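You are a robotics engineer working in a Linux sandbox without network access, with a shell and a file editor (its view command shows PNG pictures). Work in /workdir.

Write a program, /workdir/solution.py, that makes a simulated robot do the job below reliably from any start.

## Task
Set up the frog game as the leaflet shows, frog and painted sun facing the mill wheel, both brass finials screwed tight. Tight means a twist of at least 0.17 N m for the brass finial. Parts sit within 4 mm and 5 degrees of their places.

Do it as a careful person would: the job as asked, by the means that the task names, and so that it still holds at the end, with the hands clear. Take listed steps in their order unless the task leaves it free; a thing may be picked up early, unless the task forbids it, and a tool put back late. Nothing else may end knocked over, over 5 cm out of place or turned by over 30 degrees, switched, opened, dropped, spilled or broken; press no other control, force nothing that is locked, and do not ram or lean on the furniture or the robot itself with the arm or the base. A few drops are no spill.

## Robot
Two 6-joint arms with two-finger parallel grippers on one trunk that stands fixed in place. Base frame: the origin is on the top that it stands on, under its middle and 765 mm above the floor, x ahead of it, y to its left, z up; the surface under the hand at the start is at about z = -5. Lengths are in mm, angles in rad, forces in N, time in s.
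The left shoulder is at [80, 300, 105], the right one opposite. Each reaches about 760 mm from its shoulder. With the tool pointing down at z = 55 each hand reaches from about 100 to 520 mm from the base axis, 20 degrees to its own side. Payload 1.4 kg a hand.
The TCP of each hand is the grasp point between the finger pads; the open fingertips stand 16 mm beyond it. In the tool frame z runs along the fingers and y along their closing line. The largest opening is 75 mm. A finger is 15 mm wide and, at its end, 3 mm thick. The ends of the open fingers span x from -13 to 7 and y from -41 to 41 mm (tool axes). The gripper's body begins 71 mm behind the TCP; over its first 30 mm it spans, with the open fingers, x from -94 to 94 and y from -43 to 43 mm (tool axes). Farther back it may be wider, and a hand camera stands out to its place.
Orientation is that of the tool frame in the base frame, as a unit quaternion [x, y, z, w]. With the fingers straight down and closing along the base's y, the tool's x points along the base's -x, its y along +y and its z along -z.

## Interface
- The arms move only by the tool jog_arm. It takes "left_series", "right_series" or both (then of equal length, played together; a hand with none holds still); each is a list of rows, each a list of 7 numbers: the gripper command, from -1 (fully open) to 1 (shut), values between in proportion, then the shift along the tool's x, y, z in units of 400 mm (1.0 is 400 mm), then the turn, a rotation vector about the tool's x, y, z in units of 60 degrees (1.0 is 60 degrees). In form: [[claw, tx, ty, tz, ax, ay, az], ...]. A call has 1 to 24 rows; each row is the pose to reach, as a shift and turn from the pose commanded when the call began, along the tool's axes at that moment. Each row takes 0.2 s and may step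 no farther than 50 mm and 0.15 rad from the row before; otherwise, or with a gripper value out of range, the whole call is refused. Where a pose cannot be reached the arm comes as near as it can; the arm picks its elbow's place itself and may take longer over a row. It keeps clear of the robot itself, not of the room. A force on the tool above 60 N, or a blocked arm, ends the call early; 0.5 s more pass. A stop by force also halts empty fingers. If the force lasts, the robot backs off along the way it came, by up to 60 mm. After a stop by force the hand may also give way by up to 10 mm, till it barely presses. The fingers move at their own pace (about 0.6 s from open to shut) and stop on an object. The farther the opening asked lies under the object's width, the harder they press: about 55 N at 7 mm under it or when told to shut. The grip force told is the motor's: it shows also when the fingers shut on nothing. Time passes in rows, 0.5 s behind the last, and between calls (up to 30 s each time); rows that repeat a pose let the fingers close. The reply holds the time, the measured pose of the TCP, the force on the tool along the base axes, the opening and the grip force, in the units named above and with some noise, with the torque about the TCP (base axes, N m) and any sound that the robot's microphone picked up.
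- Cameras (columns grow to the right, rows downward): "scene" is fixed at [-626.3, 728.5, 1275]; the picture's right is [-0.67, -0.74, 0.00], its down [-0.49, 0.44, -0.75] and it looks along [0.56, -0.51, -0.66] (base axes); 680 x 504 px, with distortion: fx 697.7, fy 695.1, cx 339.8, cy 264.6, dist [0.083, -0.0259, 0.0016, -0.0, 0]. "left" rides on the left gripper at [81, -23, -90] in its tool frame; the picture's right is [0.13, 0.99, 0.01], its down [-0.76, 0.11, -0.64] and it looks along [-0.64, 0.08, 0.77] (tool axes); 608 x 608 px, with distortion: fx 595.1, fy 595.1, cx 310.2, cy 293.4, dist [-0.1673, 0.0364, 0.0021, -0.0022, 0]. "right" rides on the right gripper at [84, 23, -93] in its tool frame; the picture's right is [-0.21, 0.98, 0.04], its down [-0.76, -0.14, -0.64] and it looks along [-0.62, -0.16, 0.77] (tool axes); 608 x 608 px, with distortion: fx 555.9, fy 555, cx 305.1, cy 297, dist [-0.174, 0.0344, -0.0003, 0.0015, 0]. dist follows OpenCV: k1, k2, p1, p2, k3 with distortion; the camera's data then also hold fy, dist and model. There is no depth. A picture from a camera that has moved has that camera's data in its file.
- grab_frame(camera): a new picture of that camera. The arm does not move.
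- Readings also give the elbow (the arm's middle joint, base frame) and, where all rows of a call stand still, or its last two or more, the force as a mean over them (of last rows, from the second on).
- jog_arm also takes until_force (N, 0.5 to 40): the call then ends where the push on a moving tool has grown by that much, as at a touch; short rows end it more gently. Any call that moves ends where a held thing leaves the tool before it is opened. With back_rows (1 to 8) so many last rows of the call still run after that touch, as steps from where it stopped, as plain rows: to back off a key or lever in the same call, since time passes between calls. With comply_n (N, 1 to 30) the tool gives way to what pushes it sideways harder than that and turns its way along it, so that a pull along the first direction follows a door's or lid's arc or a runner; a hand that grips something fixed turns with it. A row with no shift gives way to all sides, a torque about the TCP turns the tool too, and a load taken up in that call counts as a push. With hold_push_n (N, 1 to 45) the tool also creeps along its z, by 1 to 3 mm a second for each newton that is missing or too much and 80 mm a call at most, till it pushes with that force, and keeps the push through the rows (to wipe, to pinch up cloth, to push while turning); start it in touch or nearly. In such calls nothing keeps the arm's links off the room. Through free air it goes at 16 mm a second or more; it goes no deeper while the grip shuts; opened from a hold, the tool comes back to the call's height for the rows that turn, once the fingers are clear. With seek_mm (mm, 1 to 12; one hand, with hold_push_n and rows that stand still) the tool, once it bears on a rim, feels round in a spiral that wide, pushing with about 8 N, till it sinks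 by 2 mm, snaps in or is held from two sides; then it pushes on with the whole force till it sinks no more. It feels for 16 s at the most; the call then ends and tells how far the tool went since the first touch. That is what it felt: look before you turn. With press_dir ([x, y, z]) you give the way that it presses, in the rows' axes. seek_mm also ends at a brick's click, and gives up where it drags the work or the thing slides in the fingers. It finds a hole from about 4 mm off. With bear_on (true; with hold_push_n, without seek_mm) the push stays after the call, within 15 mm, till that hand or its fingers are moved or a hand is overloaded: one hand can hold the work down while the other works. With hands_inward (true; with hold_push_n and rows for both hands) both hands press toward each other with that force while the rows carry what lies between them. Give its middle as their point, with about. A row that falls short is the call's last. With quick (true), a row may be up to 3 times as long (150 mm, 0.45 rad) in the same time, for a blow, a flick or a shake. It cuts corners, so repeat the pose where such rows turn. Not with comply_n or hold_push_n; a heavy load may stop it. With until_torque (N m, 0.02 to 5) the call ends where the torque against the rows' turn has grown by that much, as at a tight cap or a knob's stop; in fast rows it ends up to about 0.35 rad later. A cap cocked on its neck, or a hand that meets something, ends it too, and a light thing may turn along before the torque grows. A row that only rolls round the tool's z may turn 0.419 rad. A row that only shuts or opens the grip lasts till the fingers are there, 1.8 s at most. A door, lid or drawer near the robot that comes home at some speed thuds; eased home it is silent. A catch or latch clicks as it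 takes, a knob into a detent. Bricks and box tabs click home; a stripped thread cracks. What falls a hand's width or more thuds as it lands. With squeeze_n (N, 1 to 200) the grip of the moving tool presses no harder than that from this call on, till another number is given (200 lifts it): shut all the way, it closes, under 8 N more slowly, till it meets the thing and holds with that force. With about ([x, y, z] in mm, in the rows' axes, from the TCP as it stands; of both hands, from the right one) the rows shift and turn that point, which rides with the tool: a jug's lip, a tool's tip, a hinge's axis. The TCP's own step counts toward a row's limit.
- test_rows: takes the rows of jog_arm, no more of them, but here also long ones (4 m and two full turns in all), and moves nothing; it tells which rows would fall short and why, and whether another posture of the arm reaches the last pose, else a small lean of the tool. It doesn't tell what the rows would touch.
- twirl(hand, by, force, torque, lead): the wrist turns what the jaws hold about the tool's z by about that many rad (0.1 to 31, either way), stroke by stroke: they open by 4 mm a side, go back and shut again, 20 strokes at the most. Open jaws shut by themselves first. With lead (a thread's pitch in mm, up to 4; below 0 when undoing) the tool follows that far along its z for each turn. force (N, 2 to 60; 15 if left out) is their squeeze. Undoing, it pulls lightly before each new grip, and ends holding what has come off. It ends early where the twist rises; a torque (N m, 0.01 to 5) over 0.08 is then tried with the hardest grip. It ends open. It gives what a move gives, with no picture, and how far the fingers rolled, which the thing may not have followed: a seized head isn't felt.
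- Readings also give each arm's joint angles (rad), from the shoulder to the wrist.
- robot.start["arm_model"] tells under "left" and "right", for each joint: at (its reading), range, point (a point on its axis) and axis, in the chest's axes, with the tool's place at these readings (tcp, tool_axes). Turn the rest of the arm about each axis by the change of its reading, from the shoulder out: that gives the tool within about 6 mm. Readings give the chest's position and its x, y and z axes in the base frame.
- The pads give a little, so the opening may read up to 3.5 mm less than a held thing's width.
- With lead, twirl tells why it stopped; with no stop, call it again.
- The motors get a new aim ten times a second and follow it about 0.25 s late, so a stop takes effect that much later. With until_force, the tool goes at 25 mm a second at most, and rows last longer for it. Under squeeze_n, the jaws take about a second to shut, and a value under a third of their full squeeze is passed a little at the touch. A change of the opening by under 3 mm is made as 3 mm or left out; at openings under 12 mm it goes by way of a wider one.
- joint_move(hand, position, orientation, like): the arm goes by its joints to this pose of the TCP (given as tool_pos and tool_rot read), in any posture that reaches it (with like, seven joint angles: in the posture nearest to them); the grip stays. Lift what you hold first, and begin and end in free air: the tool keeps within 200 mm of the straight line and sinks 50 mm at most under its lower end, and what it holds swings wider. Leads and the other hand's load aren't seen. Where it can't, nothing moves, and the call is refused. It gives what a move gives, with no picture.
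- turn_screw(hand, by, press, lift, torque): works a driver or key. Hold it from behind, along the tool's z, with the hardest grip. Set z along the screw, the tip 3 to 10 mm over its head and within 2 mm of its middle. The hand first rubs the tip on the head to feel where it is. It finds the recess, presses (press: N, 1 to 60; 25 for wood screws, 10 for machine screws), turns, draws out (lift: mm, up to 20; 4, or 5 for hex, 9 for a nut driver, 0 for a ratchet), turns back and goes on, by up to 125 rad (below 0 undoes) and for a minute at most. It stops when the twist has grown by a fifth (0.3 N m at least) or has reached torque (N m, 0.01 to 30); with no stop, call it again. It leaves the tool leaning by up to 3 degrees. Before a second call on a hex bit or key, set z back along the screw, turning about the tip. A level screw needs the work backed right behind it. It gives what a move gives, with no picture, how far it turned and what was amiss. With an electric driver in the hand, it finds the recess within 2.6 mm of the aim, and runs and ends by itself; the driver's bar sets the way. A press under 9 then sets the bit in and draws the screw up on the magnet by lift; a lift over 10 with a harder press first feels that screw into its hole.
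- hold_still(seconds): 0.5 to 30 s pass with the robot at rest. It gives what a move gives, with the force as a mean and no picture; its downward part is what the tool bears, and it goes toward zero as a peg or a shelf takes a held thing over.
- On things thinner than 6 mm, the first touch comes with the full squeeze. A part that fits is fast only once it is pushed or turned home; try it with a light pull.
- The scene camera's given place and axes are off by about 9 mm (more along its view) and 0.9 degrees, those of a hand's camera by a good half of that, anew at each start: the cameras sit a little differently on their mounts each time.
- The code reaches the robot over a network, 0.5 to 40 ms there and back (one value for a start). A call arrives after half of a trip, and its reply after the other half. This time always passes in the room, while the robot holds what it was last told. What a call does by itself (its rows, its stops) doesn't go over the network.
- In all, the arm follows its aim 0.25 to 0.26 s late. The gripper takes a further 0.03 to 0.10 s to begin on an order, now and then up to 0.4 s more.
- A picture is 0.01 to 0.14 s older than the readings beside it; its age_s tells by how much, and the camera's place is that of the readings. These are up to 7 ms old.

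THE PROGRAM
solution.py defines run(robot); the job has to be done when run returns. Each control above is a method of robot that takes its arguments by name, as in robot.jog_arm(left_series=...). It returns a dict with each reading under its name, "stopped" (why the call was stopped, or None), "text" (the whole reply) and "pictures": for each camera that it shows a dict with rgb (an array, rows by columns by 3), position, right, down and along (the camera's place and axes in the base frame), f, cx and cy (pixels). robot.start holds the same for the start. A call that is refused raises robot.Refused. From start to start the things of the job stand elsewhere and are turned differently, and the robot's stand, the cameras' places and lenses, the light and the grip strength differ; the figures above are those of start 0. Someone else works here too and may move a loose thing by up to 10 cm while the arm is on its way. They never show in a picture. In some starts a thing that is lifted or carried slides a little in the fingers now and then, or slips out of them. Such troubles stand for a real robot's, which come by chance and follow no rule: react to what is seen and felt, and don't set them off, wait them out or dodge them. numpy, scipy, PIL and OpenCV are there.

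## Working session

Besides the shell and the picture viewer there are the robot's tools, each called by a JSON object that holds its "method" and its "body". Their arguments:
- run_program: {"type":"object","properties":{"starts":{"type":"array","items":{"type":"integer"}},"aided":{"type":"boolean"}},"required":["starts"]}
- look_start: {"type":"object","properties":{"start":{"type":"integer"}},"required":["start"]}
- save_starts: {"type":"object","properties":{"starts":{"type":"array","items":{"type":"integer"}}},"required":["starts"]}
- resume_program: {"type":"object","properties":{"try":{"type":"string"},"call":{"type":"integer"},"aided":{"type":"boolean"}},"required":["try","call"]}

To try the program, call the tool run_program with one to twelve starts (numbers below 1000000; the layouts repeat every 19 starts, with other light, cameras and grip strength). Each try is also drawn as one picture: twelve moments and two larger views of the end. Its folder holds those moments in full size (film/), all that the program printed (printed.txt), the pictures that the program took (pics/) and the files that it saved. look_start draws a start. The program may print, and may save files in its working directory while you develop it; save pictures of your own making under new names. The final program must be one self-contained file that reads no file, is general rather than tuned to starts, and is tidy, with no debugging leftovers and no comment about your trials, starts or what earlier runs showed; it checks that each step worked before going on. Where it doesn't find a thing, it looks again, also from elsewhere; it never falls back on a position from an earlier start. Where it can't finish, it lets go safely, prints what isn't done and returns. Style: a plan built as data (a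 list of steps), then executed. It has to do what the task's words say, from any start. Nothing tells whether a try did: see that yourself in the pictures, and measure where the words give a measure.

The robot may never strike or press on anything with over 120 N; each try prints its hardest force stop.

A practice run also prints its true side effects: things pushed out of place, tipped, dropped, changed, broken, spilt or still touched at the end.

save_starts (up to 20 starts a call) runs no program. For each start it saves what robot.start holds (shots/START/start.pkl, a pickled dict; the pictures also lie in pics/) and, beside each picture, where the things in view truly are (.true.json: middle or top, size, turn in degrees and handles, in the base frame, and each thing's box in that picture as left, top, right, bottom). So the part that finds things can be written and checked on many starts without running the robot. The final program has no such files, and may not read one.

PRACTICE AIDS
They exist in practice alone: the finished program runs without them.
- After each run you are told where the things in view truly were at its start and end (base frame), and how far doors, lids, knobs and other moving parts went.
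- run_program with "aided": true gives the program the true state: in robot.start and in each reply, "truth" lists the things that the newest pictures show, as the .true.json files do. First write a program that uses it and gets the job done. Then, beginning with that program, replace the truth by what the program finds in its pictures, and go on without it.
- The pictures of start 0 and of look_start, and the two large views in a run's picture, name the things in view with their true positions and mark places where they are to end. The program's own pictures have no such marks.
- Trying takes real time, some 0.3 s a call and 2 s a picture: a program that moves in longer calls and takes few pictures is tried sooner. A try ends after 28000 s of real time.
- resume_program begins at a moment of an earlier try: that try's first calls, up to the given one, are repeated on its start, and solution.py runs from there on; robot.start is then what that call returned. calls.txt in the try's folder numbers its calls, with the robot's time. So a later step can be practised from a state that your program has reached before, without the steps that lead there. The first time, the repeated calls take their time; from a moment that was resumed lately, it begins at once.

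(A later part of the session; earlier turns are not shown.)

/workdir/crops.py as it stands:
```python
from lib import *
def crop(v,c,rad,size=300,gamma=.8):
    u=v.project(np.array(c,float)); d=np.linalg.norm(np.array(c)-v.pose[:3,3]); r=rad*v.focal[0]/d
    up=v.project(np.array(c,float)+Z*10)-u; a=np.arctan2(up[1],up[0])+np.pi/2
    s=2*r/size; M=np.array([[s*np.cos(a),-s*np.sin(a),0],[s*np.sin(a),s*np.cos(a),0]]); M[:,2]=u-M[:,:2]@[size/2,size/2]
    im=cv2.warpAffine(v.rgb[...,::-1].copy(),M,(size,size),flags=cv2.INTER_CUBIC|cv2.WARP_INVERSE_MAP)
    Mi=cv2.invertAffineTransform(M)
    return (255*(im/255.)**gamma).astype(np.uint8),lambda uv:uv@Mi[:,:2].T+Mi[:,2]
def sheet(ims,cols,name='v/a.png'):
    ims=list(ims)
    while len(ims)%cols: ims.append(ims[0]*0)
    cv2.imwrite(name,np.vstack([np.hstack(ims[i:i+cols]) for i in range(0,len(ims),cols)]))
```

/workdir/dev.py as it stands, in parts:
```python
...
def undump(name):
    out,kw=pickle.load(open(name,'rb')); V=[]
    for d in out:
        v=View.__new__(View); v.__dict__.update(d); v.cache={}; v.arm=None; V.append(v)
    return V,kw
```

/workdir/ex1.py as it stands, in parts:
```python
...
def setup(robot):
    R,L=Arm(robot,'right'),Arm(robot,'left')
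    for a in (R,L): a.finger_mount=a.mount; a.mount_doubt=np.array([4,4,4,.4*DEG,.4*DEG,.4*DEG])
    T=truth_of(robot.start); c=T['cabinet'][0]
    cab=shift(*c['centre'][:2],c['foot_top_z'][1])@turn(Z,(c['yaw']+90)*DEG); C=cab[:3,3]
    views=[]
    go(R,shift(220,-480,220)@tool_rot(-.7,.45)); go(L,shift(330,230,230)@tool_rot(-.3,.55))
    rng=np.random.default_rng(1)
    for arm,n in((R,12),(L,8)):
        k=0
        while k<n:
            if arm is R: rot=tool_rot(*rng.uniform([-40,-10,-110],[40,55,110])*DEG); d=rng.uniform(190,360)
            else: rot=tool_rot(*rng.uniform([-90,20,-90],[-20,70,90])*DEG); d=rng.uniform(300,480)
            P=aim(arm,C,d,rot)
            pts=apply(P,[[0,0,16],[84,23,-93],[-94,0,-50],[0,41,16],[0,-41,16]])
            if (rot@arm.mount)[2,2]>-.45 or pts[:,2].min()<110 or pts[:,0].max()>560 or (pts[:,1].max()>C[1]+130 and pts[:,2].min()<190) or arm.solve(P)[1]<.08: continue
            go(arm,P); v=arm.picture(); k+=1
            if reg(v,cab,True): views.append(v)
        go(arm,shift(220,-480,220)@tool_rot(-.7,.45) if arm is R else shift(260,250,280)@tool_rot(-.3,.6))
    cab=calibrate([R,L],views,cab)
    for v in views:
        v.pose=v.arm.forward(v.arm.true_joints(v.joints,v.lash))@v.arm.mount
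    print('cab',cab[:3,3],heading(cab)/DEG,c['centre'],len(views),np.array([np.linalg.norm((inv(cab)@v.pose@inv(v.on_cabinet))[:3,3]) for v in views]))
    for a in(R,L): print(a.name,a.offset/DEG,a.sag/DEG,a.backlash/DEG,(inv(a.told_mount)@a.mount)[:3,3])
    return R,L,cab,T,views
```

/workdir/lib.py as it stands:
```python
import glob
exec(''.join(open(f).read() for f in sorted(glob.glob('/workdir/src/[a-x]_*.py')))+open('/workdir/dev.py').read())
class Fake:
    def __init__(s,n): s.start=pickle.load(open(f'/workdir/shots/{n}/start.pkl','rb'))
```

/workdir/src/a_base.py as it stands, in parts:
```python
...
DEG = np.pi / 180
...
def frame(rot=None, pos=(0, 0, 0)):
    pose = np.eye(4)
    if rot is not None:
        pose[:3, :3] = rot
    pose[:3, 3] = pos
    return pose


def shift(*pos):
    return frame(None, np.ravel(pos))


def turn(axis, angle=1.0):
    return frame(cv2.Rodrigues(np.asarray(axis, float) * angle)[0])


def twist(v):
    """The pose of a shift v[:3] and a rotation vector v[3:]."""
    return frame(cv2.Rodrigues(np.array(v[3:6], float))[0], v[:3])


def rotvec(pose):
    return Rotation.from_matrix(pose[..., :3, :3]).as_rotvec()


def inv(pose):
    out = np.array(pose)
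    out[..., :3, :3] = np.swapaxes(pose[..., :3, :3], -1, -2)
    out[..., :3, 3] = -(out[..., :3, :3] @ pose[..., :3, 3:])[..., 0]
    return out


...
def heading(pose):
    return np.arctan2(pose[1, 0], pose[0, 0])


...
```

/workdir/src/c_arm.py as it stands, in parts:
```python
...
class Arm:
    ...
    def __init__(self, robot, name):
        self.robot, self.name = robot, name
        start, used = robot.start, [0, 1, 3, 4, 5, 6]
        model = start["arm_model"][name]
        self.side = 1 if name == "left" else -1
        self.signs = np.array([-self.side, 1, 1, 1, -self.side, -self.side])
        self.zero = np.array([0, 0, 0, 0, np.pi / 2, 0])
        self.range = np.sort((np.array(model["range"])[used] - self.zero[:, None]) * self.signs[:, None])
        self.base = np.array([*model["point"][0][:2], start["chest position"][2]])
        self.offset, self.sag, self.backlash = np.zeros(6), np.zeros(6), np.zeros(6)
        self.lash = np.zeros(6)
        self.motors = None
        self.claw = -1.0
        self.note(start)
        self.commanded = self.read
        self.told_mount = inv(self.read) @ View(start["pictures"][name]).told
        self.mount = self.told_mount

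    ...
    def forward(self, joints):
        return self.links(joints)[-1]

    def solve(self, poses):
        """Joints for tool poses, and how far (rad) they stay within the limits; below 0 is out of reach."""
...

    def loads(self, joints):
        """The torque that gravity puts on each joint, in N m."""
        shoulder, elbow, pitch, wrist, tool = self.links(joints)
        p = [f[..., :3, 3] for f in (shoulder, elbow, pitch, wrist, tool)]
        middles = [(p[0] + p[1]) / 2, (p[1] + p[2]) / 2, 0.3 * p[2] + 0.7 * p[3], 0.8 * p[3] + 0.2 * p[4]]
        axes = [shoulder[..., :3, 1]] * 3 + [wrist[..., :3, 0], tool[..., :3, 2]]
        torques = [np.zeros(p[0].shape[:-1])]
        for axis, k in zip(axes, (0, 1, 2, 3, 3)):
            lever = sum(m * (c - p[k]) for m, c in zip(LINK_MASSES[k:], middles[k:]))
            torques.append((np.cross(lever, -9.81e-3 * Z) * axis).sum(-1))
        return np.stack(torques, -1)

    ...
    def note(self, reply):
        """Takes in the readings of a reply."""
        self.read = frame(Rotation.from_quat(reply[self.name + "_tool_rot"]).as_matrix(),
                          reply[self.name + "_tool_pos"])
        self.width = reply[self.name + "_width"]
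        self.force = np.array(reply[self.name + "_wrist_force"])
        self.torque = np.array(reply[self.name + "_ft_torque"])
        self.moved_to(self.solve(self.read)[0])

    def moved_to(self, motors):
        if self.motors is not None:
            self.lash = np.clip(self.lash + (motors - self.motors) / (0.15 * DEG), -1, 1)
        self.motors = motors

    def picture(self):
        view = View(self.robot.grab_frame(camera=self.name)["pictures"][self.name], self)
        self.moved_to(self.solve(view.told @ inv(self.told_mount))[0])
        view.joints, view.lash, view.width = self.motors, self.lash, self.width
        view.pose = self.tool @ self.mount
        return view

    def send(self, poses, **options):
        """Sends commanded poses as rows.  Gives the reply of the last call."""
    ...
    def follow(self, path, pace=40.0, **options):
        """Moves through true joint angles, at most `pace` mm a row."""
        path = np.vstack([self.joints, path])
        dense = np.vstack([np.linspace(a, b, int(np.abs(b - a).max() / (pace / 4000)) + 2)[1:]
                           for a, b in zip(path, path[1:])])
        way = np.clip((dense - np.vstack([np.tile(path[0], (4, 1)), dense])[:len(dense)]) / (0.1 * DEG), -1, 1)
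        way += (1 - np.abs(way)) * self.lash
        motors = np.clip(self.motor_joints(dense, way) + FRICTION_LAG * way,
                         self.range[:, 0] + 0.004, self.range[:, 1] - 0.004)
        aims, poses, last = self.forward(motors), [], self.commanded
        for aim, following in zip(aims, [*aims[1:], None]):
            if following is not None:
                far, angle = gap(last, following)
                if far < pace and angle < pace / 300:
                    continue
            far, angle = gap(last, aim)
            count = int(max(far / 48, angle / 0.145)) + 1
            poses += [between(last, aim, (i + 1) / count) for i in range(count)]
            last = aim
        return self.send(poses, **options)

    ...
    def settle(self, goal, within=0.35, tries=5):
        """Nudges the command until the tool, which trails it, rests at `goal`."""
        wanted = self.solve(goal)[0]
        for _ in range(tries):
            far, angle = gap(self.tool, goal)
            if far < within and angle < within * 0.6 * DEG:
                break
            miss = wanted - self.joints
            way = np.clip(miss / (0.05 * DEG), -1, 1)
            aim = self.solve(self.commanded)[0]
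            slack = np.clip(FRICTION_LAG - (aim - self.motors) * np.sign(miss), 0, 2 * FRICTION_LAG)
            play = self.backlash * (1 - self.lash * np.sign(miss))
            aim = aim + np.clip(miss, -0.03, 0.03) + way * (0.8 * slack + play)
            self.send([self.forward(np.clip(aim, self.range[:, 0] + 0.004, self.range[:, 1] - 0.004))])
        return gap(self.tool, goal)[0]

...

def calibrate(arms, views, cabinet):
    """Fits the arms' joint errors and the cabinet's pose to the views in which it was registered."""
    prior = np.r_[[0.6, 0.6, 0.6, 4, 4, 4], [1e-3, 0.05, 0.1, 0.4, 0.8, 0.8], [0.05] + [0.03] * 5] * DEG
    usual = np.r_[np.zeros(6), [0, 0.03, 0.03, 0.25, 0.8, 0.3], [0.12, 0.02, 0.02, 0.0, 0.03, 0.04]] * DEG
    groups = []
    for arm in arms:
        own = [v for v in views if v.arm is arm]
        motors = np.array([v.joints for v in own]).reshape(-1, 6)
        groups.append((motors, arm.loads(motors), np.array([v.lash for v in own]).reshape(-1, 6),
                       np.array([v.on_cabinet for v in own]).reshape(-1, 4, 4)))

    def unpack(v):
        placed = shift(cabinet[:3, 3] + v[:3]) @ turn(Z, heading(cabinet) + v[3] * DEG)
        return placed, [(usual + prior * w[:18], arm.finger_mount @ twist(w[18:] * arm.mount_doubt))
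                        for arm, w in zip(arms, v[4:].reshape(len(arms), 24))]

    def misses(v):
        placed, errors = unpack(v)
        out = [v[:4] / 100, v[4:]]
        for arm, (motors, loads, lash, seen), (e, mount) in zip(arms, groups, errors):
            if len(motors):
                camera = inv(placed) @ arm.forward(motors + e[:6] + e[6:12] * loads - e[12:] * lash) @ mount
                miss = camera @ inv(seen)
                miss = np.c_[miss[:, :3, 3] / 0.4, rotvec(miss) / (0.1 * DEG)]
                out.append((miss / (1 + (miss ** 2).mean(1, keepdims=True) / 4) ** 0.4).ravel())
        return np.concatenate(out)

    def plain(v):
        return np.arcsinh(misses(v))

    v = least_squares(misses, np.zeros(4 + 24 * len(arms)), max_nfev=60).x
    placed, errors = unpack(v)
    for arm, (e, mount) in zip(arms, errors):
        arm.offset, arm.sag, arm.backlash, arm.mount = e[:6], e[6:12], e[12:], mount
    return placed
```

View /workdir/v/a.png

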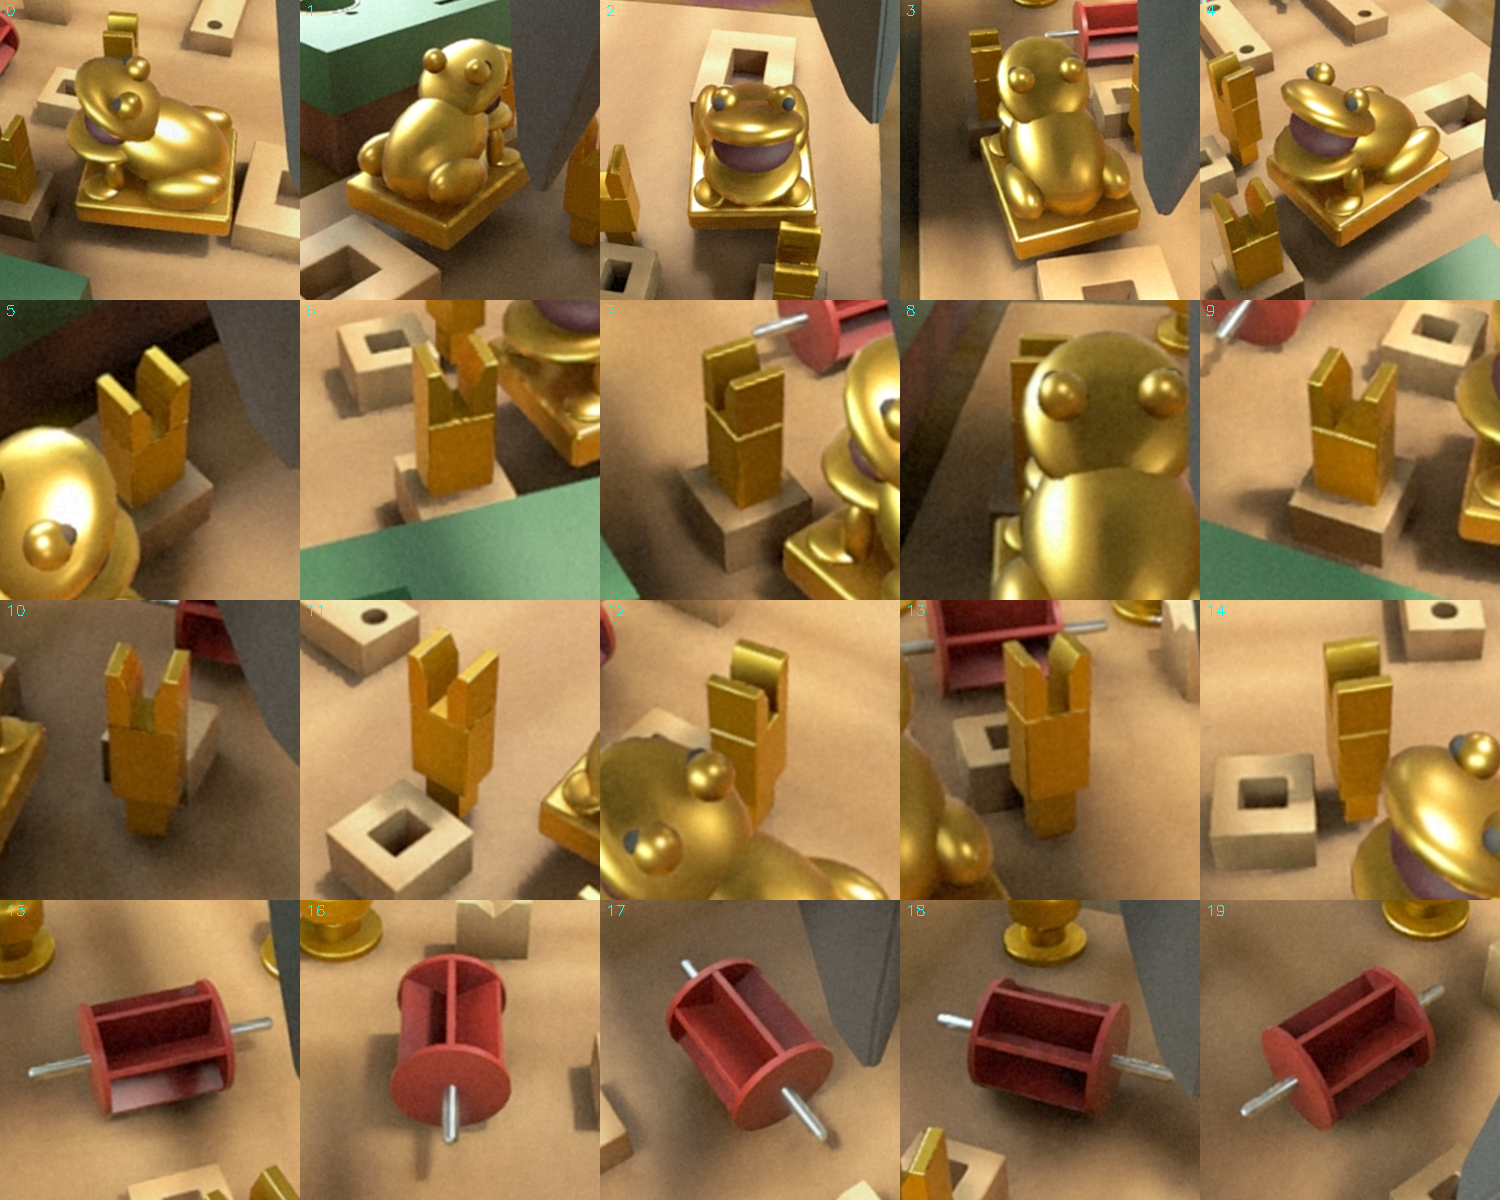

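View /workdir/v/b.png

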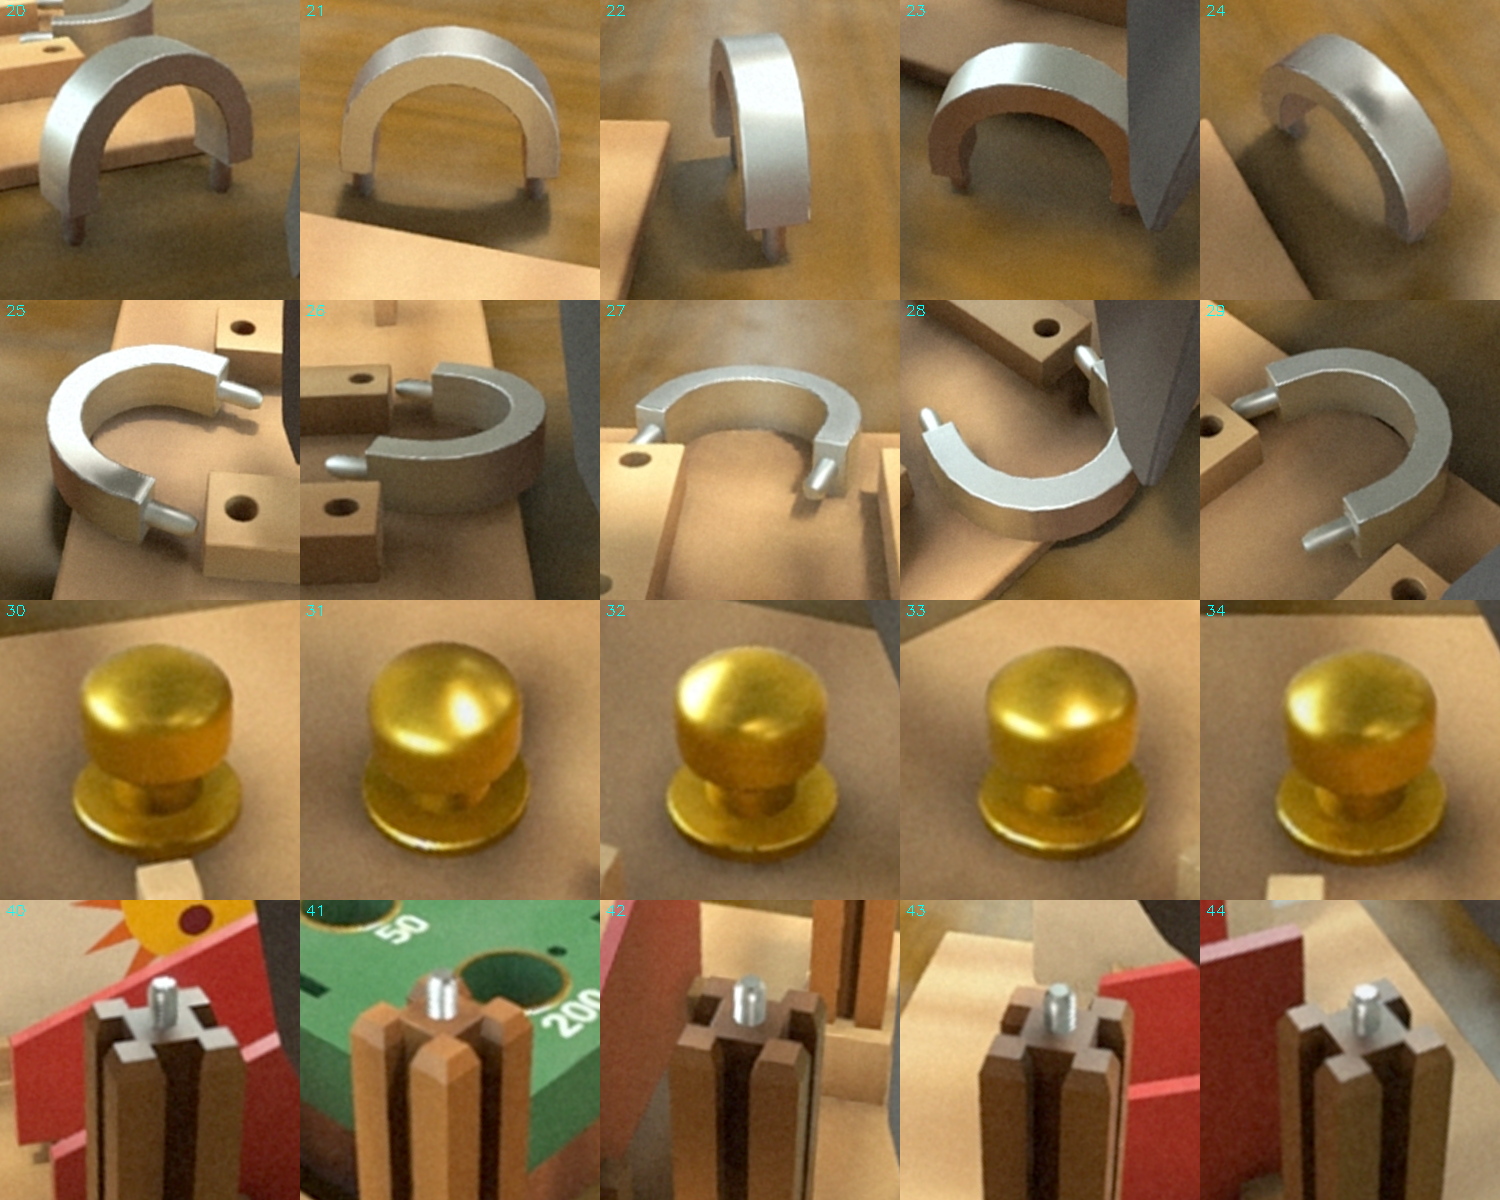

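```bash
cd /workdir; rm -f v/*; python3 - <<'E'
import re
s=open('src/c_arm.py').read()
i=s.index('def calibrate')
s=s[:i]+'''def calibrate(arms, views, cabinet):
    """Fits the arms' errors and the cabinet's pose to the views in which the cabinet was registered."""
    doubt = np.r_[np.r_[[0.7, 0.5, 0.5, 4, 4, 4], [1e-3, 0.04, 0.1, 0.3, 0.6, 1.0], [0.04] + [0.025] * 5] * DEG,
                  12, 12, 3]
    usual = np.r_[np.r_[np.zeros(6), [0, 0.01, 0.0, 0.1, 0.6, 1.2], [0.12, 0.02, 0.01, 0.01, 0.03, 0.05]] * DEG,
                  0, 0, 0]
    groups = []
    for arm in arms:
        own = [v for v in views if v.arm is arm]
        motors = np.array([v.joints for v in own]).reshape(-1, 6)
        groups.append((motors, arm.loads(motors), np.array([v.lash for v in own]).reshape(-1, 6),
                       np.array([inv(v.on_cabinet) for v in own]).reshape(-1, 4, 4)))

    def unpack(v):
        placed = shift(cabinet[:3, 3] + v[:3]) @ turn(Z, heading(cabinet) + v[3] * DEG)
        return placed, [(usual + doubt * w[:21], arm.finger_mount @ twist(arm.mount_doubt @ w[21:]))
                        for arm, w in zip(arms, v[4:].reshape(len(arms), 27))]

    def misses(v):
        placed, errors = unpack(v)
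        out = [v[:4] / 100, v[4:]]
        for arm, (motors, loads, lash, seen), (e, mount) in zip(arms, groups, errors):
            if len(motors):
                tool = arm.forward(motors + e[:6] + e[6:12] * loads - e[12:18] * lash)
                miss = inv(placed) @ shift(arm.told_base + e[18:] - arm.base) @ tool @ mount @ seen
                miss = np.c_[miss[:, :3, 3] / 0.4, rotvec(miss) / (0.1 * DEG)]
                out.append((miss / (1 + (miss ** 2).mean(1, keepdims=True) / 4) ** 0.4).ravel())
        return np.concatenate(out)

    placed, errors = unpack(least_squares(misses, np.zeros(4 + 27 * len(arms)), max_nfev=60).x)
    for arm, (e, mount) in zip(arms, errors):
        arm.offset, arm.sag, arm.backlash = e[:6], e[6:12], e[12:18]
        arm.base, arm.mount = arm.told_base + e[18:], mount
    return placed

'''
s=s.replace('''        self.base = np.array([*model["point"][0][:2], start["chest position"][2]])''','''        self.base = self.told_base = np.array([*model["point"][0][:2], start["chest position"][2]])''')
s=s.replace('''        self.read = frame(Rotation.from_quat(reply[self.name + "_tool_rot"]).as_matrix(),
                          reply[self.name + "_tool_pos"])
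''','''        self.read = frame(Rotation.from_quat(reply[self.name + "_tool_rot"]).as_matrix(),
                          reply[self.name + "_tool_pos"])
''')
s=s.replace("self.moved_to(self.solve(self.read)[0])","self.moved_to(self.motors_at(self.read))")
s=s.replace("self.moved_to(self.solve(view.told @ inv(self.told_mount))[0])","self.moved_to(self.motors_at(view.told @ inv(self.told_mount)))")
s=s.replace("aims, poses, last = self.forward(motors), [], self.commanded","aims, poses, last = self.reading_at(motors), [], self.commanded")
s=s.replace("aim = self.solve(self.commanded)[0]","aim = self.motors_at(self.commanded)")
s=s.replace("self.send([self.forward(np.clip(aim,","self.send([self.reading_at(np.clip(aim,")
s=s.replace('''    def loads(self, joints):''','''    def motors_at(self, reading):
        return self.solve(shift(self.base - self.told_base) @ reading)[0]

    def reading_at(self, motors):
        return shift(self.told_base - self.base) @ self.forward(motors)

    def loads(self, joints):''')
open('src/c_arm.py','w').write(s)
s=open('ex1.py').read()
s=s.replace("np.array([4,4,4,.4*DEG,.4*DEG,.4*DEG])","np.diag([5,5,5,.4*DEG,.4*DEG,.4*DEG])").replace("(inv(a.told_mount)@a.mount)[:3,3])","a.mount[:3,3]-a.told_mount[:3,3],a.base-a.told_base)")
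open('ex1.py','w').write(s)
E
python3 - <<'E'
from crops import *
V,kw=undump('runs/009_start2/fing.pkl')
print([v.width for v in V])
ims=[(255*(v.rgb[150:,:,::-1]/255.)**.55).astype(np.uint8) for v in (V[0],V[1],V[3],V[4],V[5],V[7])]
sheet(ims,3)
E
```

```text
[75.1, 40.1, 20.1, 0.0, 75.1, 40.1, 20.1, 0.0]
```

View /workdir/v/a.png

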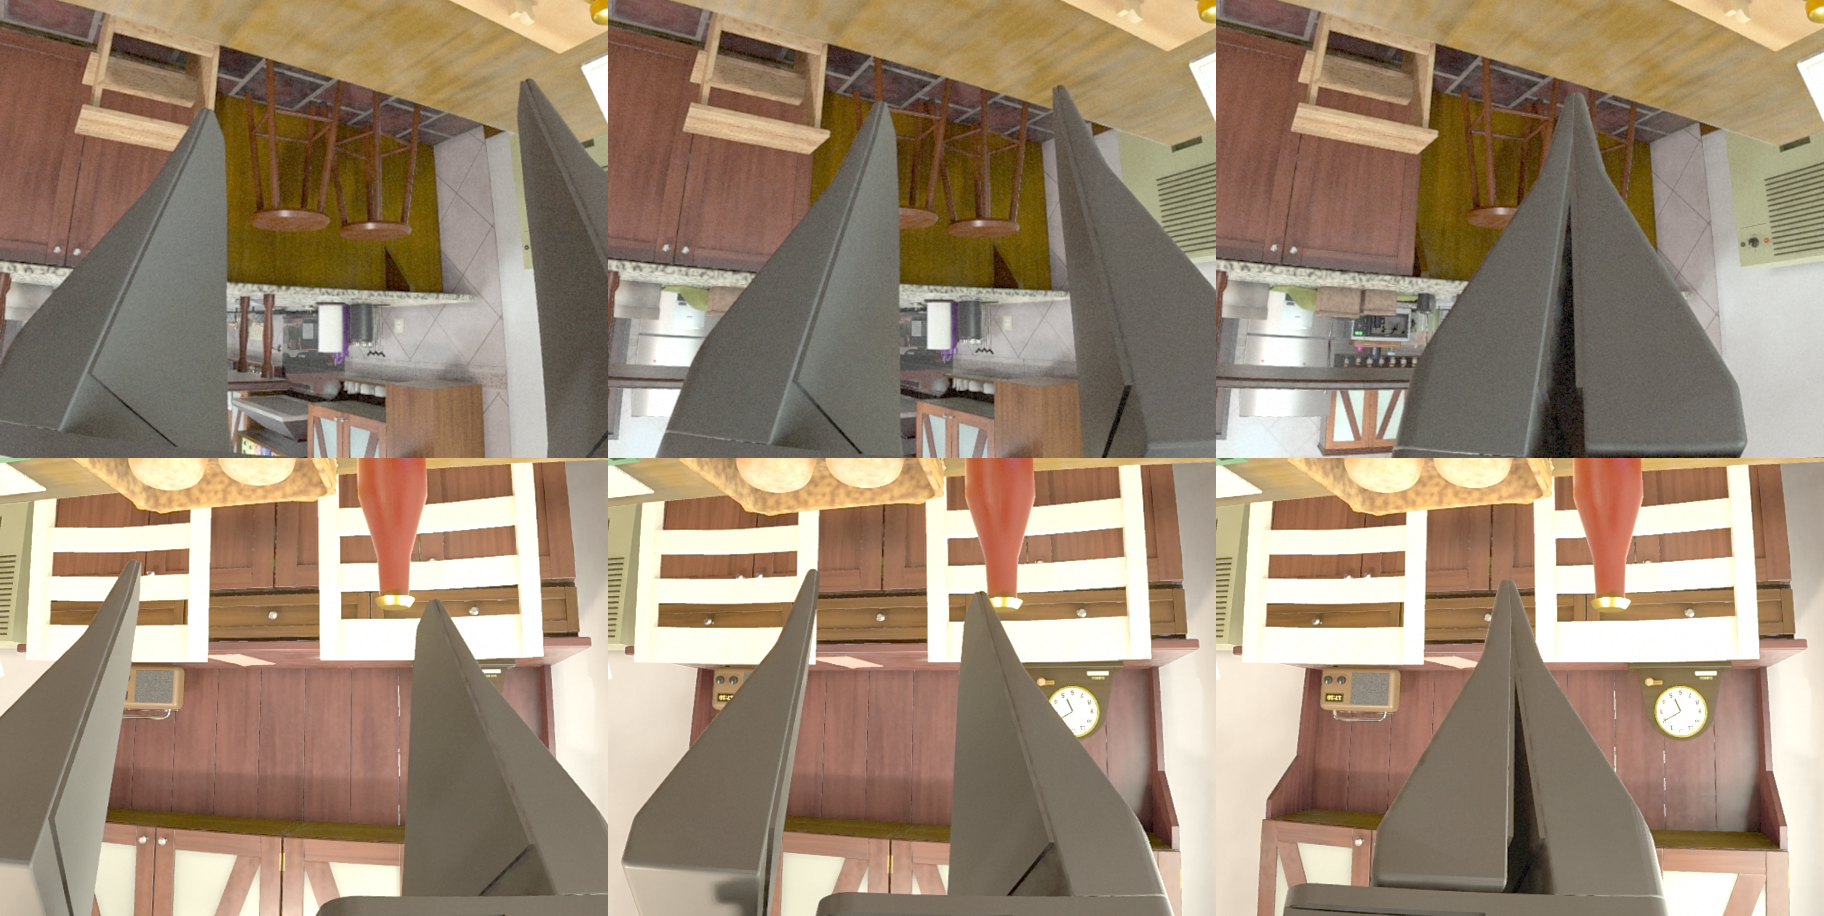

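```bash
cd /workdir; ls; ls src runs; wc -l src/* *.py; cat src/a_base.py src/b_cam.py
```

```text
ba.pkl
ba.py
cabfit.py
cam.py
crops.py
dev.py
ex1.py
ex2.py
exhead.py
fitall.py
kcal.py
kcal2.py
kcal3.py
kin.py
lib.py
mont.py
pics
runs
shots
solution.py
src
start0
tab.py
tr.py
v
runs:
002_start1
003_start0
005_start0
006_start17
007_start17
008_start0
008_start15
008_start7
009_start2

src:
a_base.py
b_cam.py
c_arm.py
   96 src/a_base.py
  191 src/b_cam.py
  222 src/c_arm.py
   21 ba.py
   77 cabfit.py
   33 cam.py
   12 crops.py
   17 dev.py
   45 ex1.py
   29 ex2.py
   63 exhead.py
   14 fitall.py
   22 kcal.py
   25 kcal2.py
   27 kcal3.py
   32 kin.py
    4 lib.py
   12 mont.py
  595 solution.py
   19 tab.py
    7 tr.py
 1563 total
"""Sets up the frog game in the leaflet's order.

Lengths are in mm, angles in rad, poses are 4 x 4 matrices.  The cabinet's frame has its
origin in the middle of the green top, x away from the robot and z up.
"""
import itertools
from dataclasses import dataclass, field

import cv2
import numpy as np
from scipy.optimize import least_squares
from scipy.spatial import ConvexHull
from scipy.spatial.transform import Rotation

X, Y, Z = np.eye(3)
DEG = np.pi / 180


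class Trouble(Exception):
    """A step could not be done as planned."""


# ---------------------------------------------------------------- poses

def frame(rot=None, pos=(0, 0, 0)):
    pose = np.eye(4)
    if rot is not None:
        pose[:3, :3] = rot
    pose[:3, 3] = pos
    return pose


def shift(*pos):
    return frame(None, np.ravel(pos))


def turn(axis, angle=1.0):
    return frame(cv2.Rodrigues(np.asarray(axis, float) * angle)[0])


def twist(v):
    """The pose of a shift v[:3] and a rotation vector v[3:]."""
    return frame(cv2.Rodrigues(np.array(v[3:6], float))[0], v[:3])


def rotvec(pose):
    return Rotation.from_matrix(pose[..., :3, :3]).as_rotvec()


def inv(pose):
    out = np.array(pose)
    out[..., :3, :3] = np.swapaxes(pose[..., :3, :3], -1, -2)
    out[..., :3, 3] = -(out[..., :3, :3] @ pose[..., :3, 3:])[..., 0]
    return out


def apply(pose, points):
    return np.asarray(points, float) @ pose[:3, :3].T + pose[:3, 3]


def about(point, pose):
    """The motion `pose`, carried out about `point`."""
    return shift(point) @ pose @ shift(-np.asarray(point))


def unit(v):
    return v / (np.linalg.norm(v, axis=-1, keepdims=True) + 1e-12)


def gap(a, b):
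    """Distance and angle between two poses."""
    return np.linalg.norm(a[:3, 3] - b[:3, 3]), np.linalg.norm(rotvec(inv(a) @ b))


def between(a, b, u):
    return frame((a @ turn(rotvec(inv(a) @ b), u))[:3, :3], a[:3, 3] + u * (b[:3, 3] - a[:3, 3]))


def heading(pose):
    return np.arctan2(pose[1, 0], pose[0, 0])


def tool_rot(yaw, pitch, roll=0.0):
    """A tool that points down, pitched toward the direction `yaw`."""
    return turn(Z, yaw) @ turn(Y, np.pi - pitch) @ turn(Z, roll)


def spins(axis, angles):
    """Rotations about the axis 0, 1 or 2 for a whole array of angles."""
    out = np.tile(np.eye(4), np.shape(angles) + (1, 1))
    i, j = (axis + 1) % 3, (axis + 2) % 3
    out[..., i, i] = out[..., j, j] = np.cos(angles)
    out[..., j, i] = np.sin(angles)
    out[..., i, j] = -np.sin(angles)
    return out


# ---------------------------------------------------------------- pictures

class View:
    """One picture with its lens and the best known pose of its camera."""

    def __init__(self, picture, arm=None):
        self.rgb = np.asarray(picture["rgb"])
        self.size = np.array(self.rgb.shape[1::-1])
        self.focal = np.array([picture["f"], picture.get("fy", picture["f"])])
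        self.centre = np.array([picture["cx"], picture["cy"]])
        self.dist = np.array(picture.get("dist", np.zeros(5)), float)
        axes = np.array([picture["right"], picture["down"], picture["along"]]).T
        self.told = frame(Rotation.from_matrix(axes).as_matrix(), picture["position"])
        self.pose = self.told
        self.arm = arm
        self.joints = self.lash = None
        self.width = 75.0
        self.on_cabinet = None
        self.cache = {}

    @property
    def image(self):
        if "image" not in self.cache:
            self.cache["image"] = cv2.GaussianBlur(self.rgb.astype(np.float32) / 255, (0, 0), 0.8)
        return self.cache["image"]

    def pixels(self, local):
        """Pixels of points given in the camera's frame."""
        depth = np.maximum(local[..., 2], 1e-3)
        x, y = local[..., 0] / depth, local[..., 1] / depth
        k1, k2, p1, p2, k3 = self.dist
        r = np.minimum(x * x + y * y, 1.2)
        g = 1 + r * (k1 + r * (k2 + r * k3))
        x, y = np.clip(x, -30, 30), np.clip(y, -30, 30)
        bent = np.stack([x * g + 2 * p1 * x * y + p2 * (r + 2 * x * x),
                         y * g + p1 * (r + 2 * y * y) + 2 * p2 * x * y], -1)
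        return bent * self.focal + self.centre

    def project(self, points):
        return self.pixels(apply(inv(self.pose), points))

    def inside(self, uv, border=3):
        return (uv > border).all(-1) & (uv < self.size - 1 - border).all(-1)

    def rays(self, uv):
        lens = np.array([[self.focal[0], 0, self.centre[0]], [0, self.focal[1], self.centre[1]], [0, 0, 1]])
        flat = cv2.undistortPointsIter(np.array(uv, float).reshape(-1, 1, 2), lens, self.dist,
                                       None, None, (3, 30, 1e-8)).reshape(-1, 2)
        return np.c_[flat, np.ones(len(flat))] @ self.pose[:3, :3].T

    def on_level(self, uv, z):
        rays = self.rays(uv)
        return self.pose[:3, 3] + rays * ((z - self.pose[2, 3]) / np.minimum(rays[:, 2], -1e-3))[:, None]


def sample(image, uv, border=cv2.BORDER_REPLICATE):
    flat = uv.reshape(-1, uv.shape[-2], 2).astype(np.float32)
    out = cv2.remap(image, flat[..., 0], flat[..., 1], cv2.INTER_LINEAR, borderMode=border)
    return out.reshape(uv.shape[:-1] + image.shape[2:])


def pixel_normals(view, local, along, outward):
    """Pixels of edge points, and the edges' normals in the picture, turned toward `outward`."""
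    uv = view.pixels(local)
    step = view.pixels(local + 0.1 * along) - uv
    normal = unit(np.c_[step[:, 1], -step[:, 0]])
    side = ((view.pixels(local + 0.1 * outward) - uv) * normal).sum(1)
    return uv, normal * np.where(side < 0, -1, 1)[:, None]


def pose_jacobian(view, local, normal):
    """How far the pixels move along `normal` with a small twist in the camera's frame."""
    uv = view.pixels(local)
    grad = np.stack([((view.pixels(local + 0.01 * e) - uv) * normal).sum(1) for e in np.eye(3)], 1) / 0.01
    return np.c_[grad, np.cross(local, grad)]


def peak(strength, offsets, weight):
    """The strongest weighted peak of each row: its offset, to a fraction of a pixel, and height."""
    inner = strength[:, 1:-1]
    tops = (inner >= strength[:, :-2]) & (inner >= strength[:, 2:])
    i = (inner * tops * weight[..., 1:-1]).argmax(1) + 1
    rows = np.arange(len(i))
    a, b, c = strength[rows, i - 1], strength[rows, i], strength[rows, i + 1]
    fine = np.clip(0.5 * (a - c) / (a - 2 * b + c - 1e-9), -1, 1) * (offsets[1] - offsets[0])
    return offsets[i] + fine, b * tops[rows, i - 1], i


# ---------------------------------------------------------------- the cabinet

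CABINET_HALF = (127.0, 142.0)
CABINET_HEIGHT = 62.0
RINGS = [(-85, -80), (-85, 0), (-85, 80), (-10, -80), (-10, 80), (65, -80), (65, 0), (65, 80)]


def cabinet_edges():
    """Points on the edges of the top, their outward normals and their kind."""
    rows = []

    def circle(x, y, r, z, count, kind):
        for a in np.arange(count) * 2 * np.pi / count:
            rows.append((x + r * np.cos(a), y + r * np.sin(a), z, np.cos(a), np.sin(a), 0, kind))

    def oblong(x, y, a, b, count, kind):
        for side, u in itertools.product((-1, 1), (np.arange(count) + 0.5) / count * 1.6 - 0.8):
            rows.append((x + u * a, y + side * b, 0, 0, side, 0, kind))
            rows.append((x + side * a, y + u * b, 0, side, 0, 0, kind))

    for x, y in RINGS:
        circle(x, y, 19.3, 0, 28, 1)
        circle(x, y, 16.7, 0.35, 28, 2)
    oblong(0, 0, 12.05, 8.1, 7, 0)
    for side in (-1, 1):
        oblong(-85, 27 * side, 5.1, 4.1, 4, 0)
        oblong(-30, 125 * side, 15.85, 3.35, 6, 0)
        oblong(110, 125 * side, 8.05, 8.05, 6, 0)
        for y in (56, 104):
            circle(-85, y * side, 3.2, 0, 10, 0)
    oblong(0, 0, *CABINET_HALF, 40, 3)
    rows = np.array(rows, float)
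    return rows[:, :3], rows[:, 3:6], rows[:, 6].astype(int)


CABINET_EDGES = cabinet_edges()


def fit_cabinet(view, seen, reaches, hidden=None):
    """Refines `seen`, the cabinet's pose in the camera's frame, on the edges of its top.

    Gives the pose, the count of edge points that agree, the count in view, and the
    fit's information matrix.
    """
    points, outward, kind = CABINET_EDGES
    for reach in reaches:
        local = apply(seen, points)
        uv, normal = pixel_normals(view, local, np.cross(Z, outward) @ seen[:3, :3].T, outward @ seen[:3, :3].T)
        shown = view.inside(uv) & (local[:, 2] > 30)
        if hidden is not None:
            shown &= sample(hidden, uv[None])[0] == 0
        offsets = np.arange(-reach - 1, reach + 1.01, 0.5)
        line = sample(view.image, uv[:, None] + offsets[None, :, None] * normal[:, None])
        step, level = line[:, 2:] - line[:, :-2], line[:, 1:-1].mean(2) + 0.15
        strength = np.choose(kind[:, None], [step[..., 1], 0.6 * step[..., 1] - step[..., 0], step[..., 0],
                                             np.linalg.norm(step, axis=2)]).clip(0)
        found, height, i = peak(strength, offsets[1:-1], np.exp(-0.8 * (offsets[1:-1] / reach) ** 2))
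        trust = np.clip(height / level[np.arange(len(i)), i] / 0.08, 0, 1) ** 2 * shown
        target = uv + found[:, None] * normal
        for _ in range(3):
            local = apply(seen, points)
            miss = ((view.pixels(local) - target) * normal).sum(1) * shown
            jac = pose_jacobian(view, local, normal) * shown[:, None]
            weight = trust / (1 + (4 * miss / reach) ** 2)
            info = (jac.T * weight) @ jac
            seen = twist(-np.linalg.solve(info + np.diag([0.02] * 3 + [200] * 3), (jac.T * weight) @ miss)) @ seen
    return seen, (trust * (np.abs(miss) < 0.8)).sum(), shown.sum(), info


def guess_cabinet(view, seen, span=230):
    """Poses of the cabinet that fit the dark score holes, given only a rough pose `seen`."""
    ticks = np.arange(-span, span, 1.0)
    local = apply(seen, np.stack([*np.meshgrid(ticks, ticks), np.zeros((len(ticks),) * 2)], -1))
    uv = view.pixels(local)
    uv[local[..., 2] < 40] = -9
    flat = np.log(sample(view.image[..., 1], uv, cv2.BORDER_CONSTANT) + 0.06)
    soft = cv2.GaussianBlur(flat, (0, 0), 3)
    around = np.sort([np.roll(soft, (int(25 * np.sin(a)), int(25 * np.cos(a))), (0, 1))
                      for a in np.arange(12) * np.pi / 6], 0)
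    dark = around[2] - cv2.GaussianBlur(flat, (0, 0), 5)
    spots = np.argwhere((dark == cv2.dilate(dark, np.ones((31, 31)))) & (dark > 0.2))
    spots = spots[np.argsort(-dark[tuple(spots.T)])[:12]]
    holes = spots[:, 1] - span + 1j * (spots[:, 0] - span)
    model = np.array([x + 1j * y for x, y in RINGS])
    matches = set()
    for (i, j), (a, b) in itertools.product(itertools.combinations(range(len(holes)), 2),
                                            itertools.permutations(range(len(model)), 2)):
        ratio = (holes[i] - holes[j]) / (model[a] - model[b])
        if abs(np.log(ratio)) < 0.4:
            apart = np.abs((ratio * (model - model[a]) + holes[i])[:, None] - holes)
            matches.add(tuple((m, apart[m].argmin()) for m in range(len(model)) if apart[m].min() < 18))
    guesses = []
    for match in sorted(matches, key=lambda m: (-len(m), m))[:8]:
        points = np.array([(*RINGS[m], 0) for m, _ in match])
        target = np.array([uv[tuple(spots[h])] for _, h in match])

        def misses(v):
            return np.r_[(view.pixels(apply(seen @ twist(v), points)) - target).ravel() / 2, v[:3] / 60, v[3:] / 0.1]

        guesses.append(seen @ twist(least_squares(misses, np.zeros(6)).x))
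    return guesses
```

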